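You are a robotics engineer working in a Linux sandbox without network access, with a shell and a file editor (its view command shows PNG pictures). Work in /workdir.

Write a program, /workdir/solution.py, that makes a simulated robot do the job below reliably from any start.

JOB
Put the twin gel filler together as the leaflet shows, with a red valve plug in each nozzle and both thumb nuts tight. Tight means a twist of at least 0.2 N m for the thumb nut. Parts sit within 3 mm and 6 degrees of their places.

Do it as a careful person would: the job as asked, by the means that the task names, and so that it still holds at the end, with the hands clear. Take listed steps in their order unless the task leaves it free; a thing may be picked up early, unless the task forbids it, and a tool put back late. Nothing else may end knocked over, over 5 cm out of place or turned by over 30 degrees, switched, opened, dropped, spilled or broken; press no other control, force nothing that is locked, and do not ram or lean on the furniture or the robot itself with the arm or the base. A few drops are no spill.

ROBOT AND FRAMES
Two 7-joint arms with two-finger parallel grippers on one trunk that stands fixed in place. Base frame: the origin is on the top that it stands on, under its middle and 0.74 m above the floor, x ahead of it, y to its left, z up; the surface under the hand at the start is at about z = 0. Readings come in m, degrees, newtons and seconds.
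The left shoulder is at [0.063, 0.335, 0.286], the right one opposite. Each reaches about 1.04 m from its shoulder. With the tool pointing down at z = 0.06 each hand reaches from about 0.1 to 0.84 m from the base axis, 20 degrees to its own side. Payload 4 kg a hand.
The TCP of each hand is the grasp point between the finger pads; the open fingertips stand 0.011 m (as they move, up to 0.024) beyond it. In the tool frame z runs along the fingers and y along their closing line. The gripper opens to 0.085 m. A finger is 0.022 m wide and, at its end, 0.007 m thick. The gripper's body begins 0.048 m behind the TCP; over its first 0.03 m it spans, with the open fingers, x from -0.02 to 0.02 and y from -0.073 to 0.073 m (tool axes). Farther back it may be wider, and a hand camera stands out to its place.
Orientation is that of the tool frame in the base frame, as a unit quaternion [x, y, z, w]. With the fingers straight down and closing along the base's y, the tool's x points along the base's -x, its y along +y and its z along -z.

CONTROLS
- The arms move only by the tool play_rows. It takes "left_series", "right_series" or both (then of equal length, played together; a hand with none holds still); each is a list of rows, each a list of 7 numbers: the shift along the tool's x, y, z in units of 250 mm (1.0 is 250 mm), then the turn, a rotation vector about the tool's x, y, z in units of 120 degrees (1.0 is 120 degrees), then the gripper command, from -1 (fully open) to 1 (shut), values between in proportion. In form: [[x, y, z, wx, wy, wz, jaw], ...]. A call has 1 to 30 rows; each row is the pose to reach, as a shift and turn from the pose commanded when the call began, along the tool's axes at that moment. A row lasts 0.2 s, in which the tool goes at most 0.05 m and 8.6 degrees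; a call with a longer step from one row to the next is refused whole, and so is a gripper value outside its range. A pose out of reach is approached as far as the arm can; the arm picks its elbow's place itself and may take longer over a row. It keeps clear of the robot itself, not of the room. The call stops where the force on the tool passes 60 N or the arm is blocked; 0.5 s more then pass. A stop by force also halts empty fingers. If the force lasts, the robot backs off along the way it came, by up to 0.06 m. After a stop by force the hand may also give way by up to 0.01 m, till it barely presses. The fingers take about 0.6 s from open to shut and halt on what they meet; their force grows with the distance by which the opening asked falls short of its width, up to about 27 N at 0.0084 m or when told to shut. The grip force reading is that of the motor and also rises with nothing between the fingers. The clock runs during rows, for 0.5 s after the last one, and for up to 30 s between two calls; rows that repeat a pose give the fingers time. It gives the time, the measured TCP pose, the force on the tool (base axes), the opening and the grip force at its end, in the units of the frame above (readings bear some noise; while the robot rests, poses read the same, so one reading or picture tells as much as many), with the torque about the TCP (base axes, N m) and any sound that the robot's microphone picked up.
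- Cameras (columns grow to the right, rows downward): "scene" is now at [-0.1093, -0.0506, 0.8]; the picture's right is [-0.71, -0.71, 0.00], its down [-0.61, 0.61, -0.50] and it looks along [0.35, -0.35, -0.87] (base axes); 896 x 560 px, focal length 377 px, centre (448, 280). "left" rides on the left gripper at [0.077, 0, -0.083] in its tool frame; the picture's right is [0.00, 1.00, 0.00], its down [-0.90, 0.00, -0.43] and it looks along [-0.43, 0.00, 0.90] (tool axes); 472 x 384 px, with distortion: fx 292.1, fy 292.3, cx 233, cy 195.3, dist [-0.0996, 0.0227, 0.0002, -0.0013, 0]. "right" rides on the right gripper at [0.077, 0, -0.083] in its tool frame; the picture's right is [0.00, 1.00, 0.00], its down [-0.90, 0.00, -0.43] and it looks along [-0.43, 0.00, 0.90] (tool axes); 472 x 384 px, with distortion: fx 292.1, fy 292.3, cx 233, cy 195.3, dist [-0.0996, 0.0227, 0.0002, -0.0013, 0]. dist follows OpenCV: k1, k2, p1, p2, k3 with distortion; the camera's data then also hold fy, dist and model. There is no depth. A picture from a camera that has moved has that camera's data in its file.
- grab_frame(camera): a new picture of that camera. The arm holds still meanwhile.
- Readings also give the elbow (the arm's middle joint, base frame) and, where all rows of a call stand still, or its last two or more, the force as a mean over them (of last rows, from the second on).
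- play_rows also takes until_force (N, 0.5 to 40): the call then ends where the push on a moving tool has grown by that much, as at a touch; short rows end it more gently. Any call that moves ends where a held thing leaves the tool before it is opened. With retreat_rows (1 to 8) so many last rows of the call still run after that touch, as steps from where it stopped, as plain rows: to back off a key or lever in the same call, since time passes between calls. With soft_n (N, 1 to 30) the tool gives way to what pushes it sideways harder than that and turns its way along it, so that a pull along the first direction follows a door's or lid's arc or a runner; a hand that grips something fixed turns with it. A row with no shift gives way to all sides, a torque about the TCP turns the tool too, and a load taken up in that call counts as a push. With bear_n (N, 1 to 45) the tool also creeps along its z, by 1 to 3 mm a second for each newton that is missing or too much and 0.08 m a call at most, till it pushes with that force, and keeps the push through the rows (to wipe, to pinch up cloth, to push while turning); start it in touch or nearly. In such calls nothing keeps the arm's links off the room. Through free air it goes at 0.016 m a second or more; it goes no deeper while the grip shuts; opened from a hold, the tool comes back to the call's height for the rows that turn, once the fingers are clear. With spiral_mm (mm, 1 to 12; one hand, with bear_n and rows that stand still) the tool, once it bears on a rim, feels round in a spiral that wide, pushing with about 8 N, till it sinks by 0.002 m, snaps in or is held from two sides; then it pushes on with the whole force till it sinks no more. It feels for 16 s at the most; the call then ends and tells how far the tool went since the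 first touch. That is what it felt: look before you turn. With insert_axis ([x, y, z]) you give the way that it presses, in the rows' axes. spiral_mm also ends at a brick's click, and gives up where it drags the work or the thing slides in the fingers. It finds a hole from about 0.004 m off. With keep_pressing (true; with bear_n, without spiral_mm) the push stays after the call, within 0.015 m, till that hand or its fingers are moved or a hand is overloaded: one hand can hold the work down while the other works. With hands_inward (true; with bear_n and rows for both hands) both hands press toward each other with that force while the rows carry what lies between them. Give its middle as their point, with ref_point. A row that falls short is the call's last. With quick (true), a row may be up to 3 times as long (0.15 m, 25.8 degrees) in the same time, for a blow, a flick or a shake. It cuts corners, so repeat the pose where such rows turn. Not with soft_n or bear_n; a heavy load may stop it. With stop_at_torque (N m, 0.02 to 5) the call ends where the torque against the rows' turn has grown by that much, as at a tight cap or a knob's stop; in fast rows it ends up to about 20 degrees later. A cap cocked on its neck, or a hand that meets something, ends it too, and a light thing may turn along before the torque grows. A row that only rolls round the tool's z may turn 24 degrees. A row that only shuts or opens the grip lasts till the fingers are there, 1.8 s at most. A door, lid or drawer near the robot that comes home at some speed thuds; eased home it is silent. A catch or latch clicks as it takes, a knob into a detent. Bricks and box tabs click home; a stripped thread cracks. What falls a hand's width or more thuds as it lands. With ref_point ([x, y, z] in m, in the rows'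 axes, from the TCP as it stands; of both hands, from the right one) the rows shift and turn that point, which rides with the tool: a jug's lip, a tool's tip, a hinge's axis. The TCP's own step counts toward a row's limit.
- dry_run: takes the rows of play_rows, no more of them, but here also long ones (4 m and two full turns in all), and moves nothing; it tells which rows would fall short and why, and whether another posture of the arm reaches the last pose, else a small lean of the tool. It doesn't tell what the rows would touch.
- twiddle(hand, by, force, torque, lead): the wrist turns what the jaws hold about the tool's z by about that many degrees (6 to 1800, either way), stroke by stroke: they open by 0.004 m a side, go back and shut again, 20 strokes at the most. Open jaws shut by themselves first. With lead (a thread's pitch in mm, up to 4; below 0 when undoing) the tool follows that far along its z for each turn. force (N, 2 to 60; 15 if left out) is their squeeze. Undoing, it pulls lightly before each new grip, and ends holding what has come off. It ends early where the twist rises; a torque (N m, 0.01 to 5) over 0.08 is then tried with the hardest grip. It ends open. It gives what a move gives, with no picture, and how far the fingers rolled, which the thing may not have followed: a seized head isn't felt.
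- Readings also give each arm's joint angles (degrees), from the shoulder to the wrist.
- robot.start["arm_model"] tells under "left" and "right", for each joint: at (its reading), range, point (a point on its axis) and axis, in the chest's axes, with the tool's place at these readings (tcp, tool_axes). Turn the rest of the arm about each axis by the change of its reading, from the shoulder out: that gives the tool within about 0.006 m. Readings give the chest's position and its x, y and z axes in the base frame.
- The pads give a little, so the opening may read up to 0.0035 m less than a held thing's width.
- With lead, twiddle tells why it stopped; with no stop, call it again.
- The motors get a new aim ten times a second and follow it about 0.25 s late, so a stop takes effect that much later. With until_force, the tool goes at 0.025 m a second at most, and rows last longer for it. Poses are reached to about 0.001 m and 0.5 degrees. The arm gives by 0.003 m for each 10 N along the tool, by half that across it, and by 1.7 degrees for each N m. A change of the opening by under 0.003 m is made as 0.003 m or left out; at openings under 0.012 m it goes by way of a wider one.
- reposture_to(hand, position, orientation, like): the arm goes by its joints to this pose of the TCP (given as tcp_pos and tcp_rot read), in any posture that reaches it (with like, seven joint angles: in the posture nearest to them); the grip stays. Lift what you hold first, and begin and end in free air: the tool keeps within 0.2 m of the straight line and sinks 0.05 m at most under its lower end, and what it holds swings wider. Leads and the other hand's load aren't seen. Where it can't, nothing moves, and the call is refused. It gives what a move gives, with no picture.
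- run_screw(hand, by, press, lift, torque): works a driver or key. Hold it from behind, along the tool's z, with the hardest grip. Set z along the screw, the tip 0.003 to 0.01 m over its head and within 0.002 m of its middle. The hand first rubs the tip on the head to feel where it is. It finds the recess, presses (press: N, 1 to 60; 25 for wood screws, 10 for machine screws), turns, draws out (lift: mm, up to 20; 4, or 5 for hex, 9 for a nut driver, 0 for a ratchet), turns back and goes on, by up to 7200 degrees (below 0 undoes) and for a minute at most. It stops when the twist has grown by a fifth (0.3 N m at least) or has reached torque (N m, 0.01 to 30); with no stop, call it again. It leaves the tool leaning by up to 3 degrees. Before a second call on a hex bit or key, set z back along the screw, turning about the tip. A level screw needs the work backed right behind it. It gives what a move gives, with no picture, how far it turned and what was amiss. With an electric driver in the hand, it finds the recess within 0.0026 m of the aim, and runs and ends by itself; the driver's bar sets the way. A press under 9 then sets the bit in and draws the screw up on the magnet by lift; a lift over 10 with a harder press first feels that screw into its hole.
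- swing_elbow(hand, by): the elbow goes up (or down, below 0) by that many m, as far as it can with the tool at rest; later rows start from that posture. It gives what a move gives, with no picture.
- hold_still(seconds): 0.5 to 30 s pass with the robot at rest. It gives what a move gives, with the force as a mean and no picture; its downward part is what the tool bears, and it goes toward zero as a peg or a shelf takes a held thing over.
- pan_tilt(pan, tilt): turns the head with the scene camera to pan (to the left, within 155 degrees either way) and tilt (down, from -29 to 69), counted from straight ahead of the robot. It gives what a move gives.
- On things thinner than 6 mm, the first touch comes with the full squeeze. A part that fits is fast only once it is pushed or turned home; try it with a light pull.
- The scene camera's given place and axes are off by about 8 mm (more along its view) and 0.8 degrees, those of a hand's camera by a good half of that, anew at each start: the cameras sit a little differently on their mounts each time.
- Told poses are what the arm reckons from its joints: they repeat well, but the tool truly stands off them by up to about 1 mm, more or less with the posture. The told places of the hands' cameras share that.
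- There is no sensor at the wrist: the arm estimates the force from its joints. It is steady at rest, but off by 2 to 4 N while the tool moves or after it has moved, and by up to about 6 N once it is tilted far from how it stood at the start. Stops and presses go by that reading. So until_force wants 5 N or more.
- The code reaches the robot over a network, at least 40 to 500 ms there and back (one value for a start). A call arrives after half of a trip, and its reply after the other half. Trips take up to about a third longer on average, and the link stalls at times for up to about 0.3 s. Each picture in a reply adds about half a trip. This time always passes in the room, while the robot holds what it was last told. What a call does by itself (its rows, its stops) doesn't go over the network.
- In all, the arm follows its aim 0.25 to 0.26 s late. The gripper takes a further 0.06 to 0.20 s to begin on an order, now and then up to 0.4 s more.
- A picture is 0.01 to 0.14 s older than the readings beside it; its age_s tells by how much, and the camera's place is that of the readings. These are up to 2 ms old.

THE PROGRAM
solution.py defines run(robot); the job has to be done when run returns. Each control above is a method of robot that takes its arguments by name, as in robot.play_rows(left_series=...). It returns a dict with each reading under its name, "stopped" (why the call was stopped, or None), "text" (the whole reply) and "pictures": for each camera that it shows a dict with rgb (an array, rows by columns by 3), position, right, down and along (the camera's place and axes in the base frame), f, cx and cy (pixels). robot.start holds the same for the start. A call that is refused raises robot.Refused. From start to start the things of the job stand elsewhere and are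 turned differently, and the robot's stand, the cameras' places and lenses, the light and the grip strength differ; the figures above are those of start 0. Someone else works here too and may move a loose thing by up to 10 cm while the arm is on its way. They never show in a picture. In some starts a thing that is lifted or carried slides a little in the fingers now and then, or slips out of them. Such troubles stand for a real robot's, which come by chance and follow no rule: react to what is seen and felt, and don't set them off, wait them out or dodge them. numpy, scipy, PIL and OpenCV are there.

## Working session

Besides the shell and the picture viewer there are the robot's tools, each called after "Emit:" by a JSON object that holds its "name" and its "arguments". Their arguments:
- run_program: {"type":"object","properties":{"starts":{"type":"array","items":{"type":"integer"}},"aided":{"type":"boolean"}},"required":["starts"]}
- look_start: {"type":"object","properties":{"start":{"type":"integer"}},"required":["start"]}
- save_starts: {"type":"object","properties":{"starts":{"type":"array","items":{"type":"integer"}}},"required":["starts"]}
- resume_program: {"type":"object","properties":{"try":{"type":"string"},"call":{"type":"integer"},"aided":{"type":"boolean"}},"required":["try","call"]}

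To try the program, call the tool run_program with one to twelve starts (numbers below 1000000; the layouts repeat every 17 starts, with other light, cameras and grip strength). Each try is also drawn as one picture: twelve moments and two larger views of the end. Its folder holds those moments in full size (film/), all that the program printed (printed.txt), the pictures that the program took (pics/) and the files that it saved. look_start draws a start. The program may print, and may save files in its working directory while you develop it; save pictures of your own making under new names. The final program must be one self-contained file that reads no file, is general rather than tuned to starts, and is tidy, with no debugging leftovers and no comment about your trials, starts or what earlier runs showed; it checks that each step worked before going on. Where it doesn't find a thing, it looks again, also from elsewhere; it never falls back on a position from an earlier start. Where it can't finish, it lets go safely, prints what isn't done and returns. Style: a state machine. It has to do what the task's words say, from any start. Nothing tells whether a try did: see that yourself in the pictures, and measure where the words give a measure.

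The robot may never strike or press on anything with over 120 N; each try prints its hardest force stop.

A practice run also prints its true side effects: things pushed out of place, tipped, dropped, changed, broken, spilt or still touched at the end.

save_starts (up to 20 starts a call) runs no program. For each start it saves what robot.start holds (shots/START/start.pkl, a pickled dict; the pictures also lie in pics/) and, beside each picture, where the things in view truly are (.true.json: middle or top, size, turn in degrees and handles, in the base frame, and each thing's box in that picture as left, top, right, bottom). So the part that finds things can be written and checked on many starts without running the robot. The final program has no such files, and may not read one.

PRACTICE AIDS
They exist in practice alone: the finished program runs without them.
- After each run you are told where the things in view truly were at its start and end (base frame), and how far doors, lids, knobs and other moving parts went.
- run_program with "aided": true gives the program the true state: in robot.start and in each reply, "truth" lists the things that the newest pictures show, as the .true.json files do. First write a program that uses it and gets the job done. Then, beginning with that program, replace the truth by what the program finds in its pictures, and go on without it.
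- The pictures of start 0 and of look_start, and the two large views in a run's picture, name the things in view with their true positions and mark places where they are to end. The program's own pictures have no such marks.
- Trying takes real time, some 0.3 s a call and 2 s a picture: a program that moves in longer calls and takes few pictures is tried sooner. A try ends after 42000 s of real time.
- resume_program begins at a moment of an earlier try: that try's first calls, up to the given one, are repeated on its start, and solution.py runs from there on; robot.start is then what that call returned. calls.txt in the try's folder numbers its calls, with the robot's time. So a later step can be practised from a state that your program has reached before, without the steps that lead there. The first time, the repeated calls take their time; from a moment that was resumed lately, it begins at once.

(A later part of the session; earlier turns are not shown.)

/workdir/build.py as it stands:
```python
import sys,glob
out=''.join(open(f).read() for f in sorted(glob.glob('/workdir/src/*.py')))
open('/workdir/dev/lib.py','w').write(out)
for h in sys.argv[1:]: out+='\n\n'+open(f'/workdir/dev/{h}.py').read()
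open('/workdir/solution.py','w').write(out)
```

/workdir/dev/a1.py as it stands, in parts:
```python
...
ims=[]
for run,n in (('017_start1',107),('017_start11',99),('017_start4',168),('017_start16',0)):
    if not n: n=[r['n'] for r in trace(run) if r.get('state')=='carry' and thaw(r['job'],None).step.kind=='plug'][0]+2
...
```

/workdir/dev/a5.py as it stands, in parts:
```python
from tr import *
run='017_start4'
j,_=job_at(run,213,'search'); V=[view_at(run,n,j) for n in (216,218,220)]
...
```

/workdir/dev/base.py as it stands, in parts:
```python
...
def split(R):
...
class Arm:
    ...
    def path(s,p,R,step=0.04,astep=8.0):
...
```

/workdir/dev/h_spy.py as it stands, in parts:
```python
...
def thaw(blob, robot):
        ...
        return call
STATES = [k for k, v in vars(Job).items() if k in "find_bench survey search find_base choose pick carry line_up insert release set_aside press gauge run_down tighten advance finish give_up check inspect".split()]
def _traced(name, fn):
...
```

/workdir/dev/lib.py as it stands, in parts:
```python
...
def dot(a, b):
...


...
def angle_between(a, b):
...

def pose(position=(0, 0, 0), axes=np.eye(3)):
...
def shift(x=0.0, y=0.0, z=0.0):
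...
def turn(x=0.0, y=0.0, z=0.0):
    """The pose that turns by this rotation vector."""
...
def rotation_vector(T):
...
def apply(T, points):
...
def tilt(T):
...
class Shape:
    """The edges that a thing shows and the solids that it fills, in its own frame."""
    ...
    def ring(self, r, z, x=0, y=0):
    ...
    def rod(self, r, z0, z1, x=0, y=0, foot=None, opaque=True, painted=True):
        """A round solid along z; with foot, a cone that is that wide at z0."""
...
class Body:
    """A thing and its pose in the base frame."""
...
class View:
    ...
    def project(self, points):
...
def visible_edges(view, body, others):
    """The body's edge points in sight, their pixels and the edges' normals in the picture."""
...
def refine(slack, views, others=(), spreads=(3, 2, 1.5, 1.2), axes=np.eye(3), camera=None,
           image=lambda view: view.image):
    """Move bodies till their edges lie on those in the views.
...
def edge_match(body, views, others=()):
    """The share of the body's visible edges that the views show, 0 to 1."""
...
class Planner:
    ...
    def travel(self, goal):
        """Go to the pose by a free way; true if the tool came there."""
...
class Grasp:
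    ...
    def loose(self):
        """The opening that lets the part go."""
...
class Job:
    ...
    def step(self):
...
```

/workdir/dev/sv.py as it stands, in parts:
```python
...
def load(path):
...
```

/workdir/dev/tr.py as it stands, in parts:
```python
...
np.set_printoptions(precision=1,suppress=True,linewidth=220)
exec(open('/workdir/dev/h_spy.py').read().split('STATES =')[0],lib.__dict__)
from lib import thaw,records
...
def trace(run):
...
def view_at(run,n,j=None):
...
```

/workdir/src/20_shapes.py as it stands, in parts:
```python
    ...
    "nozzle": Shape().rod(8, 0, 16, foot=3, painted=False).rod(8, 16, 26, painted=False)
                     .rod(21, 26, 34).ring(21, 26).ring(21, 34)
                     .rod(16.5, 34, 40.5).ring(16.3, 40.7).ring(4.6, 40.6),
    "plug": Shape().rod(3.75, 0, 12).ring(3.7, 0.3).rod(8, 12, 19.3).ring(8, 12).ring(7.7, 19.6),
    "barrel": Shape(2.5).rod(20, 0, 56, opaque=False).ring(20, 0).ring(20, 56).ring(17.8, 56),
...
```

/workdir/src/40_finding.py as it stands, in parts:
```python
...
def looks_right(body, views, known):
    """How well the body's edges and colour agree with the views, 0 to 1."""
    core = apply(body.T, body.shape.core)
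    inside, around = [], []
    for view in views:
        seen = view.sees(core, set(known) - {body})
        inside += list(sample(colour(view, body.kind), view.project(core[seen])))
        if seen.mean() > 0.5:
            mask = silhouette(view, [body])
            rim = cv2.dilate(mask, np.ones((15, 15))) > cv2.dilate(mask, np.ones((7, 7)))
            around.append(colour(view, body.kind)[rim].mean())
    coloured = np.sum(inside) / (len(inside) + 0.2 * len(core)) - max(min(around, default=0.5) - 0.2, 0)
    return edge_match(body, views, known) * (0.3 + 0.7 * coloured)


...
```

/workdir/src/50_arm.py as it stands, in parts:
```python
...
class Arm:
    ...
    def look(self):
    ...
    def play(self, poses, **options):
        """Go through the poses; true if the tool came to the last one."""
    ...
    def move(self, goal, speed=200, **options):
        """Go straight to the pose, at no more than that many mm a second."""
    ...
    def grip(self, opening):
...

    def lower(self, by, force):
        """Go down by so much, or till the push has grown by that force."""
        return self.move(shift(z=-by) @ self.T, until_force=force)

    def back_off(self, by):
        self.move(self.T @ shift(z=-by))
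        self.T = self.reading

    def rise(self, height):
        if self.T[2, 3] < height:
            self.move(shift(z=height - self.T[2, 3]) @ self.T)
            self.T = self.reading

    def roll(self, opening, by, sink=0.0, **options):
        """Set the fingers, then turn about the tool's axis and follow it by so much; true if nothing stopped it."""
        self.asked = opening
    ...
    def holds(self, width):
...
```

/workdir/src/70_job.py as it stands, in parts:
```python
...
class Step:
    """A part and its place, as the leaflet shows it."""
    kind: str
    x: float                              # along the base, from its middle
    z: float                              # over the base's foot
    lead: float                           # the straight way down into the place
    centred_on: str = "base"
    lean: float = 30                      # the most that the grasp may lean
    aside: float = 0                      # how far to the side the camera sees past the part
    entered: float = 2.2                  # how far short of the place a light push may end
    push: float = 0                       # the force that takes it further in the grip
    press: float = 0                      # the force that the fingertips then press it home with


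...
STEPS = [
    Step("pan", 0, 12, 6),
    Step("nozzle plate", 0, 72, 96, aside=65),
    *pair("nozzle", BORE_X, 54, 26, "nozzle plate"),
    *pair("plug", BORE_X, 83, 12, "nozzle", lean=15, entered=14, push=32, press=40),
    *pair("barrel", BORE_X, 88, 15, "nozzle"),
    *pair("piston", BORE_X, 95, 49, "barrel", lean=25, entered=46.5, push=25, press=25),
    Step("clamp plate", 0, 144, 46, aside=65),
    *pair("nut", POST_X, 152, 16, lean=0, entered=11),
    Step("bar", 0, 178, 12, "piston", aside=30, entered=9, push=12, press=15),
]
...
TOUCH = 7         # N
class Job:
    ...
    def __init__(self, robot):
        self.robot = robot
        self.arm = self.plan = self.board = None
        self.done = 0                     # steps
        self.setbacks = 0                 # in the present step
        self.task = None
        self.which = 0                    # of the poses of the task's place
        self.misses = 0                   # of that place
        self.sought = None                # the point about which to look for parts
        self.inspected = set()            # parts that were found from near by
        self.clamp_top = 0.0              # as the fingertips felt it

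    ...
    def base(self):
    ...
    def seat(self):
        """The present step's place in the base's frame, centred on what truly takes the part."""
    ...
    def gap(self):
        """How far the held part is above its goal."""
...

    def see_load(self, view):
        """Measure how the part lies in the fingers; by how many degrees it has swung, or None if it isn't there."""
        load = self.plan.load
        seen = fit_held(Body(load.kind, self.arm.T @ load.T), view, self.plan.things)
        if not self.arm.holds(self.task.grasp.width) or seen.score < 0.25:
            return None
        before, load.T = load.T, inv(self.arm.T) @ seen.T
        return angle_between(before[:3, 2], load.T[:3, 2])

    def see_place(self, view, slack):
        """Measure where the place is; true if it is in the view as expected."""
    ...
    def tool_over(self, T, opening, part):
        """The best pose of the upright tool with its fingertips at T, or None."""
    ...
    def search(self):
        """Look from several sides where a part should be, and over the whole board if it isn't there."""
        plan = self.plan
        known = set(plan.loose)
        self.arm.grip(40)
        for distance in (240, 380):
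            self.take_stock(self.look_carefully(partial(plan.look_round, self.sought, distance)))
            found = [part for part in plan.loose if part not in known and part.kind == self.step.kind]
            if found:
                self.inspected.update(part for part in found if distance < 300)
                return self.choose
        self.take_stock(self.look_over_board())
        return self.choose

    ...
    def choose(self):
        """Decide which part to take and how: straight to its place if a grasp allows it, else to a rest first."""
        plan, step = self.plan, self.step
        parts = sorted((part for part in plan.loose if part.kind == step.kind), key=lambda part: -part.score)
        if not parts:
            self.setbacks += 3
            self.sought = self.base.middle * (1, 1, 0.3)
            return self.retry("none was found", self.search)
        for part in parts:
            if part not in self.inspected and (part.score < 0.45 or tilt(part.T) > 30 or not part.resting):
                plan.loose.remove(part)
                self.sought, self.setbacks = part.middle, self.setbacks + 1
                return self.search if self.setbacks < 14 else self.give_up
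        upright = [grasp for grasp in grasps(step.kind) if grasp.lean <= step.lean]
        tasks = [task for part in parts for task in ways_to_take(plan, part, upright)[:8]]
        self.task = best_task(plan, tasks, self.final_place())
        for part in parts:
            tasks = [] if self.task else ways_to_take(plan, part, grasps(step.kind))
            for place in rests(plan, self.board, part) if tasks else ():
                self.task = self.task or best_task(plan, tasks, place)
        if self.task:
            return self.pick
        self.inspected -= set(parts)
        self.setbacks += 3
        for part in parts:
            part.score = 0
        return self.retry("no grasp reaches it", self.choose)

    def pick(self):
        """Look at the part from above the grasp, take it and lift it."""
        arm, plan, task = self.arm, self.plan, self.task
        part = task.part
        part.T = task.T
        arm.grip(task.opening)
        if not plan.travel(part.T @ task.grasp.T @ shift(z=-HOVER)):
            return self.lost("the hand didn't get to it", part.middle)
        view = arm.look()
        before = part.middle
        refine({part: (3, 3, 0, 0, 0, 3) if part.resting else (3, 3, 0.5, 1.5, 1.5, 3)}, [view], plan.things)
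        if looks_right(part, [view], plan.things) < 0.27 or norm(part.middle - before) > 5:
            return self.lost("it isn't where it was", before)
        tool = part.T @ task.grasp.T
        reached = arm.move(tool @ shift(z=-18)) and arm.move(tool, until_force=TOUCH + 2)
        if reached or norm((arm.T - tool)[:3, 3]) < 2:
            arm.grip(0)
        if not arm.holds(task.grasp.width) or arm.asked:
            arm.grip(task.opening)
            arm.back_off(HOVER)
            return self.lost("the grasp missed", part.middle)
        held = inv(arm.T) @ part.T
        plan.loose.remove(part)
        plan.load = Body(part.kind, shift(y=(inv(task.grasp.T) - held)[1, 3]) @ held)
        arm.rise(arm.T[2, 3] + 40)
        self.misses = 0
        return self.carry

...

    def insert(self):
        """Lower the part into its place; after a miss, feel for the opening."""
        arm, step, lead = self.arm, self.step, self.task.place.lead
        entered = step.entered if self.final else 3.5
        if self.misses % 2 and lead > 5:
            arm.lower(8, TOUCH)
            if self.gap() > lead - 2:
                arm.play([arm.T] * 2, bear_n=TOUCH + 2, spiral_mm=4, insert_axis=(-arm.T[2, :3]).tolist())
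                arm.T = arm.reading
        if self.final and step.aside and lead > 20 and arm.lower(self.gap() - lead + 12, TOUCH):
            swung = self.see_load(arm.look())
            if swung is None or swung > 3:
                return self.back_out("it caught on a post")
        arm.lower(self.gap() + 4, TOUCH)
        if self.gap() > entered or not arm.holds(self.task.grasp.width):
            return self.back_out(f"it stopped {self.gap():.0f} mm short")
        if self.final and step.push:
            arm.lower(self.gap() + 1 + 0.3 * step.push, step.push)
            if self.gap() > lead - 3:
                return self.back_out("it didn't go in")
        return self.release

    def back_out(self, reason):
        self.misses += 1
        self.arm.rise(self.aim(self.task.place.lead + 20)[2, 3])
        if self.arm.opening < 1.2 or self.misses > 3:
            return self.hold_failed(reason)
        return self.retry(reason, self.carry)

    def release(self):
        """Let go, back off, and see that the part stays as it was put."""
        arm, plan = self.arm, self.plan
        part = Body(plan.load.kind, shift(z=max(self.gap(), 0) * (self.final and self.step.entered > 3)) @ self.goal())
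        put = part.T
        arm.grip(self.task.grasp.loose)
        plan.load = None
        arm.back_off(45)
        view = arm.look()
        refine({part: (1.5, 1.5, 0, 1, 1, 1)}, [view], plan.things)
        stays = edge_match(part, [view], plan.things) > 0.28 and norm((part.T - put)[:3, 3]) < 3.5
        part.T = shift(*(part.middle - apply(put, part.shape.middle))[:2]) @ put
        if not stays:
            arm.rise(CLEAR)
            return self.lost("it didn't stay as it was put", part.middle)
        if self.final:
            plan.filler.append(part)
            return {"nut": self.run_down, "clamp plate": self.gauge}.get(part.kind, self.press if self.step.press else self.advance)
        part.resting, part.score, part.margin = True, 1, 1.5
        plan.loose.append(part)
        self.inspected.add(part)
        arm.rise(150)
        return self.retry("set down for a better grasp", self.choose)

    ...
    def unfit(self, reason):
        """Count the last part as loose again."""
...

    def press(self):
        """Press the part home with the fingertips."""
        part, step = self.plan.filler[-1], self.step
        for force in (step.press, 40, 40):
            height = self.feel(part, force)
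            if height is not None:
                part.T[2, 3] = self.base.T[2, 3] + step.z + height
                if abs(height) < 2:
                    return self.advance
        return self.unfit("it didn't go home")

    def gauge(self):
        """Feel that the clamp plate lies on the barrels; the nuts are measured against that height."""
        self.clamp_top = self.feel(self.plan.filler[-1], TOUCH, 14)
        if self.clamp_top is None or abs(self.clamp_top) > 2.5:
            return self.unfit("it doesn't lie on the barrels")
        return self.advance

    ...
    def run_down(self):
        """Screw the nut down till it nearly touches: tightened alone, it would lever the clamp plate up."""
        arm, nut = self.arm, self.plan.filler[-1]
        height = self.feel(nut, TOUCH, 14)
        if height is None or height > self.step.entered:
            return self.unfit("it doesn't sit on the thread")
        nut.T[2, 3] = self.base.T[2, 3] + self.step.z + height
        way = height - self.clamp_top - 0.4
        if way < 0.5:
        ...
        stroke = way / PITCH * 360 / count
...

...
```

Emit:
{"name": "resume_program", "arguments": {"try": "017_start1", "call": 110, "aided": true}}

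```text
start 1: the program ran to its end; ended at 242 s after 9 calls; force stops 0; side effects: none; picture: runs/018_start1/film.png
truly, at the start (base frame, m): drip pan middle [0.595, -0.612, 0.016], turned 120.0 degrees; nozzle plate middle [0.679, -0.516, 0.022], turned 135.0 degrees; nozzle middle [0.284, -0.307, 0.021], turned 137.0 degrees; valve plug middle [0.467, -0.041, 0.018], turned 3.0 degrees; barrel middle [0.359, -0.418, 0.028], turned 1.0 degrees; piston middle [0.344, -0.339, 0.055], turned 47.0 degrees; nozzle middle [0.235, -0.146, 0.029], turned -114.0 degrees; valve plug middle [0.363, -0.006, 0.018], turned -7.0 degrees; barrel middle [0.313, -0.155, 0.036], turned -44.0 degrees; piston middle [0.205, -0.062, 0.047], turned 165.0 degrees; clamp plate middle [0.738, -0.457, 0.022], turned 135.0 degrees; push bar middle [0.53, -0.239, 0.015], turned 145.0 degrees; thumb nut middle [0.39, -0.22, 0.014], turned -53.0 degrees; thumb nut middle [0.301, 0.034, 0.006], turned -84.0 degrees; leaflet middle [0.291, -0.59, 0.133], turned 128.0 degrees; filler base middle [0.499, -0.35, 0.092], turned 135.0 degrees
truly, at the end (base frame, m): drip pan middle [0.499, -0.35, 0.028], turned 135.0 degrees; nozzle plate middle [0.498, -0.349, 0.084], turned 135.0 degrees; nozzle middle [0.476, -0.327, 0.083], turned 143.0 degrees; valve plug middle [0.467, -0.041, 0.018], turned 3.0 degrees; barrel middle [0.359, -0.418, 0.028], turned 1.0 degrees; piston middle [0.345, -0.339, 0.055], turned 47.0 degrees; nozzle middle [0.521, -0.373, 0.083], turned -90.0 degrees; valve plug middle [0.521, -0.373, 0.101], turned -8.0 degrees; barrel middle [0.313, -0.155, 0.036], turned -44.0 degrees; piston middle [0.205, -0.062, 0.047], turned 165.0 degrees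; clamp plate middle [0.738, -0.457, 0.022], turned 135.0 degrees; push bar middle [0.53, -0.239, 0.015], turned 145.0 degrees; thumb nut middle [0.39, -0.22, 0.014], turned -53.0 degrees; thumb nut middle [0.301, 0.034, 0.006], turned -84.0 degrees; filler base middle [0.499, -0.35, 0.092], turned 135.0 degrees; filler board middle [0.53, -0.318, 0.018], turned 135.0 degrees
touch 8.3 [-0.9  1.1  1.6] 15.0 [([-34.6, -0.5, 105.0], 3)]
settle 8.2 [-2.1  1.4  5.5] 15.0 [([-34.6, -0.5, 104.0], 3)]
stopped in row 2 (right hand): it sank and bears again, or is held from two sides; the commanded pose is now the measured one 8.5 {'stopped': 'stopped in row 2 (right hand): it sank and bears again, or is held from two sides; the commanded pose is now the measured one', 'time': 238.4, 'the right tool went since the first touch': [-0.0016, 0.0006, -0.0131], 'stopped in row 2 (right hand)': 'it sank and bears again, or is held from two sides; the commanded pose is now the measured one'} e first touch: [-0.0016, 0.0006, -0.0131]
chest position: [0.0002, -0.0, 0.2858]
chest axes: [[1.0, 0.0, 0.0], [0.0, 1.0, 0.0], [0.0, 0.0, 1.0]]
head pan, tilt: [-26.3, 55.9]
stopped in row 2 (right hand): it sank and bears again, or is held from two sides; the commanded pose is now the measured one
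spiral -5.0 [-0.3 -0.7  2.3] 15.0 [([-32.5, 0.2, 93.0], 0)]
free 34.5 [-0.5  1.5  1.5] 24.1 [([-32.5, 0.2, 93.0], 0)]
Not done: plug, plug, barrel, barrel, piston, piston, clamp plate, nut, nut, bar
```

Emit:
{"name": "resume_program", "arguments": {"try": "017_start11", "call": 102, "aided": true}}

```text
start 11: the program ran to its end; ended at 185 s after 9 calls; force stops 0; side effects: none; picture: runs/019_start11/film.png
truly, at the start (base frame, m): drip pan middle [0.604, -0.543, 0.016], turned -47.0 degrees; nozzle plate middle [0.679, -0.516, 0.022], turned 135.0 degrees; nozzle middle [0.188, -0.249, 0.021], turned -174.0 degrees; valve plug middle [0.501, -0.185, 0.018], turned 47.0 degrees; barrel middle [0.295, -0.353, 0.028], turned -3.0 degrees; piston middle [0.348, -0.401, 0.047], turned -78.0 degrees; nozzle middle [0.279, -0.237, 0.029], turned -9.0 degrees; valve plug middle [0.311, -0.089, 0.018], turned -58.0 degrees; barrel middle [0.371, -0.11, 0.036], turned 72.0 degrees; piston middle [0.125, -0.179, 0.047], turned -63.0 degrees; clamp plate middle [0.738, -0.457, 0.022], turned 135.0 degrees; push bar middle [0.632, -0.297, 0.015], turned 148.0 degrees; thumb nut middle [0.451, -0.114, 0.014], turned -101.0 degrees; thumb nut middle [0.187, -0.154, 0.014], turned -125.0 degrees; leaflet middle [0.267, -0.594, 0.133], turned 132.0 degrees; filler base middle [0.499, -0.35, 0.092], turned 135.0 degrees
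truly, at the end (base frame, m): drip pan middle [0.498, -0.35, 0.028], turned -45.0 degrees; nozzle plate middle [0.498, -0.35, 0.084], turned 135.0 degrees; nozzle middle [0.475, -0.327, 0.083], turned -131.0 degrees; valve plug middle [0.501, -0.185, 0.018], turned 47.0 degrees; barrel middle [0.295, -0.353, 0.028], turned -3.0 degrees; piston middle [0.348, -0.401, 0.047], turned -78.0 degrees; nozzle middle [0.52, -0.373, 0.083], turned -45.0 degrees; valve plug middle [0.52, -0.373, 0.101], turned -51.0 degrees; barrel middle [0.371, -0.11, 0.036], turned 72.0 degrees; piston middle [0.125, -0.179, 0.047], turned -63.0 degrees; clamp plate middle [0.738, -0.457, 0.022], turned 135.0 degrees; push bar middle [0.632, -0.297, 0.015], turned 148.0 degrees; thumb nut middle [0.451, -0.114, 0.014], turned -101.0 degrees; thumb nut middle [0.187, -0.154, 0.014], turned -125.0 degrees; filler base middle [0.499, -0.35, 0.092], turned 135.0 degrees; filler board middle [0.53, -0.318, 0.018], turned 135.0 degrees
touch 9.2 [-1.7  0.7  1.5] 15.2 [([-32.3, -1.0, 103.0], 3)]
settle 9.2 [-2.6  0.9  5.2] 15.2 [([-32.3, -1.0, 103.0], 3)]
stopped in row 2 (right hand): it sank and bears again, or is held from two sides; the commanded pose is now the measured one 8.0 {'stopped': 'stopped in row 2 (right hand): it sank and bears again, or is held from two sides; the commanded pose is now the measured one', 'time': 182.6, 'the right tool went since the first touch': [-0.0019, -0.0001, -0.0102], 'stopped in row 2 (right hand)': 'it sank and bears again, or is held from two sides; the commanded pose is now the measured one'}  first touch: [-0.0019, -0.0001, -0.0102]
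chest position: [0.0, -0.0001, 0.2858]
chest axes: [[1.0, 0.0, 0.0], [0.0, 1.0, 0.0], [0.0, 0.0, 1.0]]
head pan, tilt: [-28.8, 60.3]
stopped in row 2 (right hand): it sank and bears again, or is held from two sides; the commanded pose is now the measured one
spiral -1.3 [-0.9  0.1  2.4] 15.2 [([-30.9, 0.4, 93.0], 0)]
free 38.5 [-0.9  0.4  0.3] 24.0 [([-30.2, 1.2, 93.0], 0)]
Not done: plug, plug, barrel, barrel, piston, piston, clamp plate, nut, nut, bar
```

```bash
cd /workdir && cd dev && cat > a6.py <<'E'
from tr import *
from scipy.optimize import minimize
def samples(kind):
    out=[]
    for run in ('017_start1','017_start4','017_start11','017_start16'):
        R=trace(run); prev=None
        for r in R:
            if 'state' in r:
                j=thaw(r['job'],None)
                if j.done<14 and j.step.kind==kind and j.setbacks==0:
                    if r['state']=='pick' and j.task.part.resting and tilt(j.task.part.T)<1:
                        v=view_at(run,r['n']+3,j); out.append((v,j.task.T,j.plan.fixed))
                    if r['state']=='carry' and prev=='pick':
                        try: v=view_at(run,r['n']+2,j); out.append((v,v.fingers.T@j.plan.load.T,[]))
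                        except IndexError: pass
                prev=r['state']
    return out
mk={'plug':(lambda p:Shape().rod(p[0],0,12).ring(p[1],p[2]).rod(p[3],12,p[4]).ring(p[3],12).ring(p[5],p[6]),[3.75,3.7,.3,8,19.3,7.7,19.6]),
'nozzle':(lambda p:Shape().rod(8,0,16,foot=3,painted=False).rod(8,16,26,painted=False).rod(p[0],26,34).ring(p[0],p[1]).ring(p[0],p[2]).rod(p[3],34,40.5).ring(p[4],p[5]).ring(p[6],p[7]),[21,26,34,16.5,16.3,40.7,4.6,40.6])}
kind=sys.argv[1]; S=samples(kind); f,p=mk[kind]; p=np.array(p,float)
def score(p,show=False):
    sh=f(p); t=[]
    for v,T,o in S:
        b=Body(kind,T,sh); refine({b:(2,2,0,0,0,0)},[v],o); t.append(edge_match(b,[v],o))
    if show: print(np.round(t,2).tolist())
    return np.mean(t)
best=score(p,True); print(len(S),best)
for d in (.4,.2,.2,.1):
    for k in range(len(p)):
        for s in (-1,1):
            q=p.copy(); q[k]+=s*d; v=score(q)
            if v>best+.002: best,p=v,q
print(p.round(2).tolist(),score(p,True))
E
(python3 a6.py plug & python3 a6.py nozzle; wait)
```

```text
[0.8, 0.47, 0.83, 0.49, 0.72, 0.52, 0.84, 0.53, 0.81, 0.57, 0.82, 0.54, 0.81, 0.49]
14 0.6593332149132649
[0.88, 0.64, 0.85, 0.78, 0.82, 0.75, 0.9, 0.71, 0.89, 0.74, 0.88, 0.74, 0.89, 0.81]
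[3.55, 3.3, 0.9, 7.8, 19.3, 7.9, 19.0] 0.8068197260650728
[0.71, 0.47, 0.7, 0.45, 0.73, 0.44, 0.72, 0.45, 0.75, 0.56, 0.79, 0.45, 0.75, 0.76, 0.52]
15 0.6160411675665338
[0.75, 0.69, 0.8, 0.68, 0.84, 0.59, 0.87, 0.58, 0.79, 0.75, 0.91, 0.66, 0.79, 0.84, 0.73]
[21.0, 26.8, 34.4, 16.5, 16.7, 40.3, 4.2, 40.2] 0.7506210001757023
```

```bash
cd /workdir && cat > /tmp/ed.py <<'E'
import re
def sub(f,a,b,cnt=1):
    p='/workdir/src/'+f; s=open(p).read(); assert s.count(a)>=1,(f,a[:60]); assert cnt!=1 or s.count(a)==1,('many',a[:60]); open(p,'w').write(s.replace(a,b))
def func(f,name,new):
    """replace def name (method or function) wholly"""
    p='/workdir/src/'+f; L=open(p).read().split('\n'); i=[k for k,l in enumerate(L) if re.match(r'\s*def '+name+r'\(',l)]; assert len(i)==1,(name,i); i=i[0]
    ind=len(L[i])-len(L[i].lstrip()); k=i+1
    while k<len(L) and (not L[k].strip() or len(L[k])-len(L[k].lstrip())>ind): k+=1
    while not L[k-1].strip(): k-=1
    if not new:
        while k<len(L) and not L[k].strip() and not L[i-1].strip() and i>0: i-=1
    L[i:k]=new.strip('\n').split('\n') if new else []; open(p,'w').write('\n'.join(L))
E
cp /tmp/ed.py dev/ed.py; cd dev; cat > /tmp/e1.py <<'E'
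import sys; sys.path.insert(0,'/workdir/dev')
from ed import *
sub('20_shapes.py','''.rod(21, 26, 34).ring(21, 26).ring(21, 34)
                     .rod(16.5, 34, 40.5).ring(16.3, 40.7).ring(4.6, 40.6),''','''.rod(21, 26.5, 34).ring(21, 26.8).ring(21, 34.4)
                     .rod(16.5, 34, 40.5).ring(16.6, 40.3).ring(4.2, 40.3),''')
sub('20_shapes.py','Shape().rod(3.75, 0, 12).ring(3.7, 0.3).rod(8, 12, 19.3).ring(8, 12).ring(7.7, 19.6)','Shape().rod(3.6, 0, 12).ring(3.3, 0.9).rod(7.8, 12, 19.3).ring(7.8, 12).ring(7.8, 19)')
sub('40_finding.py','''    return edge_match(body, views, known) * (0.3 + 0.7 * coloured)''','''    faint = 1.35 if body.kind == "barrel" else 1
    return edge_match(body, views, known) * (0.3 + 0.7 * coloured) * faint''')
func('40_finding.py','fit_held','''
def fit_held(part, view):
    """A part in the fingers as the view shows it: it may have slid or swung between the pads."""
    tool = view.fingers.T
    pads = tool @ shift(z=15)

    def fitted(x, z, swung):
        body = Body(part.kind, pads @ shift(x, 0, z) @ turn(y=swung) @ inv(pads) @ part.T)
        refine({body: (1.5, 0.7, 1, 1, 3, 0.7)}, [view], axes=tool[:3, :3])
        body.score = edge_match(body, [view])
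        return body.score - 0.025 * abs(x) - 0.012 * abs(z) - 0.005 * abs(swung), body

    starts = itertools.product((0, -4, 4), (0, -4, 4, 8), (0, -8, 8, -16, 16, -25, 25))
    return max(itertools.starmap(fitted, starts), key=lambda fit: fit[0])[1]


def pixels_apart(body, T, view):
    """How far the body's edges move in the view if it goes to that pose."""
    points, pixels, normals = visible_edges(view, body, ())
    moved = dot(view.project(apply(T @ inv(body.T), points)) - pixels, normals)
    return np.sqrt(np.mean(moved ** 2)) if len(points) else np.inf
''')
func('50_arm.py','lower','''
    def lower(self, by, force):
        """Go down by so much; or, where the push grows by that force, come to rest on what is there."""
        if self.move(shift(z=-by) @ self.T, until_force=force):
            return True
        self.move(shift(z=-2) @ self.T)
        self.T = self.reading
        return False

    def bear(self, force, spiral=None):
        """Push down with that force; with a spiral of so many mm, feel for an opening first."""
        options = {"spiral_mm": spiral, "insert_axis": (-self.T[2, :3]).tolist()} if spiral else {}
        self.play([self.T] * 10, bear_n=force, **options)
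        self.T = self.reading
''')
J='70_job.py'
sub(J,'''    entered: float = 2.2                  # how far short of the place a light push may end
    push: float = 0                       # the force that takes it further in the grip
    press: float = 0                      # the force that the fingertips then press it home with
''','''    entered: float = 4                    # how far short of the place a light push may end
    push: float = 0                       # the force that takes it further in the grip
''')
sub(J,'''Step("pan", 0, 12, 6),''','''Step("pan", 0, 12, 6, entered=2.2),''')
sub(J,'entered=14, push=32, press=40','entered=15, push=45')
sub(J,'entered=46.5, push=25, press=25','entered=46.5, push=30')
sub(J,'entered=9, push=12, press=15','entered=8, push=15')
sub(J,'''        self.misses = 0                   # of that place
''','''        self.misses = 0                   # of that place
        self.as_seen = None               # the held part's pose in the tool frame by the last picture alone
''')
func(J,'see_load','''
    def take_load(self, part):
        """Measure how the part that was just gripped lies in the fingers."""
        arm, grasp = self.arm, self.task.grasp
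        view = arm.look()
        off = inv(arm.T) @ part.T @ grasp.T
        held = Body(part.kind, arm.T @ shift(off[0, 3], 0, off[2, 3]) @ turn(y=rotation_vector(off)[1]) @ inv(grasp.T))
        unsure = 0 if part.resting else 1
        refine({held: (1, 0.5, 0.5 * unsure, 0, 1.5 * unsure, 0.5)}, [view], axes=arm.T[:3, :3])
        seen = fit_held(held, view)
        if seen.score > edge_match(held, [view]) + 0.3:
            held = seen
        self.plan.loose.remove(part)
        self.plan.load = Body(part.kind, inv(arm.T) @ held.T)
        self.as_seen = inv(arm.T) @ seen.T

    def see_load(self, view):
        """Look whether the part has moved in the fingers; by how many degrees it has swung, or None if it isn't there."""
        arm, load = self.arm, self.plan.load
        seen = fit_held(Body(load.kind, arm.T @ self.as_seen), view)
        if not arm.holds(self.task.grasp.width) or seen.score < 0.25:
            return None
        if pixels_apart(seen, arm.T @ self.as_seen, view) < 1.2:
            return 0
        before, self.as_seen = load.T, inv(arm.T) @ seen.T
        load.T = self.as_seen
        return angle_between(before[:3, 2], load.T[:3, 2])
''')
func(J,'feel','''
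    def feel(self, part, opening, force=0):
        """Touch the part's top with the fingertips, and press on it; how far it is above where it belongs, or None."""
        arm, step = self.arm, STEPS[self.plan.filler.index(part) - 1]
        x, y, z = apply(part.T, (0, 0, part.shape.height))
        top = self.base.T[2, 3] + step.z + part.shape.height
        tool = self.tool_over(shift(x, y, top), opening, part)
        if tool is None:
            return None
        above = max(z - top, 0) + 8
        arm.rise(tool[2, 3] + above + 10)
        arm.grip(opening)
        if not (self.plan.travel(shift(z=above + 10) @ tool) and arm.move(shift(z=above) @ tool)):
            return None
        touched = not arm.lower(above + 7, TOUCH)
        if touched and force:
            arm.bear(force)
        arm.look()
        height = arm.T[2, 3] - tool[2, 3]
        arm.back_off(25)
        part.T[2, 3] = top + height - part.shape.height
        return height if touched else None
''')
sub(J,'''                self.inspected.update(part for part in found if distance < 300)''','''                self.inspected.update(part for part in found if distance < 300 or norm(part.middle - self.sought) < 60)''')
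sub(J,'''        for part in parts:
            if part not in self.inspected and''','''        parts = [part for part in parts if norm(part.middle - (self.base.T @ self.seat())[:3, 3]) < 70 and part.T[2, 3] > 15] or parts
        for part in parts:
            if part not in self.inspected and''')
sub(J,'''        held = inv(arm.T) @ part.T
        plan.loose.remove(part)
        plan.load = Body(part.kind, shift(y=(inv(task.grasp.T) - held)[1, 3]) @ held)
''','''        self.take_load(part)
''')
func(J,'insert','''
    def insert(self):
        """Lower the part into its place; after a miss, feel for the opening."""
        arm, step, lead = self.arm, self.step, self.task.place.lead
        entered = (step.entered if self.final else 4) + 0.5 * min(self.misses, 2)
        if self.final and step.aside and lead > 20 and arm.lower(self.gap() - lead + 12, TOUCH):
            swung = self.see_load(arm.look())
            if swung is None or swung > 3:
                return self.back_out("it caught on a post")
        arm.lower(self.gap() + 5, TOUCH)
        if self.gap() > entered and self.misses % 2:
            arm.bear(TOUCH + 2, spiral=4)
            arm.lower(self.gap() + 5, TOUCH)
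        if self.gap() > entered or not arm.holds(self.task.grasp.width):
            return self.back_out(f"it stopped {self.gap():.0f} mm short")
        return self.push if self.final and step.push and self.gap() > 1.5 else self.release

    def push(self):
        """Push a part that sits tight further in."""
        arm, step = self.arm, self.step
        if step.kind == "plug":
            arm.bear(step.push, spiral=4)
            if self.gap() < 4:
                arm.move(shift(*np.clip((self.base.T @ shift(step.x) - arm.T @ self.plan.load.T)[:2, 3], -2, 2)) @ arm.T)
                self.see_place(arm.look(), 2)
        else:
            arm.lower(self.gap() + 1 + 0.3 * step.push, step.push)
        return self.release if self.gap() < step.lead - 4 else self.back_out("it didn't go in")
''')
sub(J,'''shift(z=max(self.gap(), 0) * (self.final and self.step.entered > 3))''','''shift(z=max(self.gap(), 0) * (self.final and self.step.entered > 4))''')
sub(J,'self.press if self.step.press else','self.press if self.step.push else')
func(J,'press','''
    def press(self):
        """Feel with the fingertips that the part is home, and press it there if it isn't."""
        for force in (0, 45, 45):
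            height = self.feel(self.plan.filler[-1], 0, force)
            if height is not None and abs(height) < 2:
                return self.advance
        return self.unfit("it didn't go home")
''')
sub(J,'self.feel(self.plan.filler[-1], TOUCH, 14)','self.feel(self.plan.filler[-1], 14)')
sub(J,'self.feel(nut, TOUCH, 14)','self.feel(nut, 14)')
sub(J,'''        nut.T[2, 3] = self.base.T[2, 3] + self.step.z + height
''','')
E
python3 /tmp/e1.py && sed -i 's/line_up insert release/line_up insert push release/' h_spy.py && cd .. && python3 build.py h_spy && cd dev && cat > a7.py <<'E'
from tr import *
for run in ('017_start1','017_start4','017_start11','017_start16'):
    R=trace(run); prev=None
    for r in R:
        if 'state' in r:
            if r['state']=='carry' and prev=='pick':
                j=thaw(r['job'],None)
                try: a,b=view_at(run,r['n']+2,j),view_at(run,r['n']+4,j)
                except IndexError: continue
                k=j.step.kind; L=j.plan.load.T; h=Body(k,a.fingers.T@L); refine({h:(1,.5,0,0,0,.5)},[a],axes=a.fingers.T[:3,:3])
                s=fit_held(h,a); S=inv(a.fingers.T)@s.T; t=fit_held(Body(k,b.fingers.T@S),b)
                print(run[4:],k,(inv(a.fingers.T)@h.T-L)[:3,3],f'{edge_match(h,[a]):.2f} {s.score:.2f} {t.score:.2f} px {pixels_apart(t,b.fingers.T@S,b):.2f}')
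            prev=r['state']
E
python3 a7.py | paste - - | column -t -s$'\t'
```

```text
bash: column: command not found
```

```bash
cd /workdir/dev && python3 a7.py | paste - -
```

```text
start1 pan [ 0.5 -0.2 -0. ] 0.67 0.79 0.80 px 0.16	start1 nozzle plate [ 0.1 -0.3  0. ] 0.67 0.71 0.78 px 0.15
start1 nozzle [ 0.5 -0.3  0. ] 0.70 0.75 0.75 px 0.07	start1 nozzle [-0.2 -0.3  0. ] 0.65 0.67 0.72 px 0.06
start1 plug [1.8 0.1 0. ] 0.62 0.68 0.64 px 0.25	start1 plug [1.4 0.  0. ] 0.32 0.45 0.46 px 0.38
start1 plug [0.4 0.1 0. ] 0.64 0.67 0.66 px 0.08	start4 pan [-0.4 -0.4  0. ] 0.77 0.82 0.84 px 0.22
start4 nozzle plate [ 0.2  0.2 -0. ] 0.72 0.74 0.77 px 0.10	start4 nozzle [ 0.1  0.1 -0. ] 0.57 0.61 0.48 px 0.09
start4 nozzle [ 0.   0.2 -0. ] 0.68 0.69 0.69 px 0.08	start4 nozzle [-0.3  0.2  0. ] 0.56 0.59 0.51 px 0.20
start4 nozzle [0.5 0.1 0. ] 0.63 0.65 0.62 px 0.15	start4 plug [0.6 0.  0. ] 0.79 0.80 0.61 px 0.16
start4 plug [-0.  -0.1  0. ] 0.76 0.79 0.71 px 0.10	start4 barrel [0.5 0.1 0. ] 0.54 0.55 0.55 px 0.17
start4 barrel [-0.4  0.1 -0. ] 0.58 0.61 0.55 px 0.09	start4 piston [-0.4 -0.  -0. ] 0.77 0.79 0.78 px 0.14
start4 piston [-0. -0. -0.] 0.68 0.69 0.71 px 0.08	start4 piston [-0.1  0.   0. ] 0.73 0.74 0.68 px 0.10
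start4 piston [-0.   0.1 -0. ] 0.62 0.62 0.63 px 0.08	start11 pan [-0.5  0.3 -0. ] 0.58 0.71 0.73 px 0.42
start11 nozzle plate [-0.1  0.3 -0. ] 0.67 0.81 0.82 px 0.09	start11 nozzle [0.2 0.4 0. ] 0.75 0.75 0.78 px 0.04
start11 nozzle [0.2 0.3 0. ] 0.68 0.78 0.79 px 0.08	start11 plug [ 0.2  0.1 -0. ] 0.69 0.71 0.67 px 1.34
start11 plug [0.4 0.1 0. ] 0.75 0.76 0.69 px 0.13	start11 barrel [ 0.2  0.3 -0. ] 0.63 0.64 0.61 px 0.39
start11 barrel [0.1 0.3 0. ] 0.64 0.72 0.70 px 0.13	start11 piston [-1.1  0.3 -0. ] 0.78 0.79 0.78 px 0.08
start11 piston [0.2 0.3 0. ] 0.83 0.85 0.84 px 0.07	start11 piston [-0.5  0.1 -0. ] 0.80 0.82 0.74 px 0.09
start11 piston [-0.2  0.2 -0. ] 0.76 0.78 0.76 px 0.17	start16 pan [-0.5  0.3 -0. ] 0.70 0.80 0.80 px 0.33
start16 nozzle plate [-0.2  0.2 -0. ] 0.70 0.77 0.78 px 0.08	start16 nozzle [0.2 0.2 0. ] 0.53 0.66 0.70 px 0.16
start16 nozzle [0.1 0.1 0. ] 0.71 0.73 0.55 px 0.08	start16 plug [ 0.6 -0.   0. ] 0.74 0.76 0.76 px 0.25
start16 plug [-0.4  0.3 -0. ] 0.80 0.80 0.68 px 0.15	start16 barrel [-0.5  0.1 -0. ] 0.56 0.59 0.61 px 0.33
start16 barrel [-0.6  0.2 -0. ] 0.62 0.66 0.65 px 0.31	start16 piston [-0.2  0.2 -0. ] 0.74 0.77 0.79 px 0.07
start16 piston [-0.9  0.1 -0. ] 0.76 0.79 0.73 px 0.14	start16 piston [-0.6  0.2 -0. ] 0.75 0.77 0.78 px 0.07
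```

```bash
cd /workdir && sed -i 's/view) < 1.2:/view) < 1.5:/' src/70_job.py && python3 build.py h_spy
```

```text
(no output)
```

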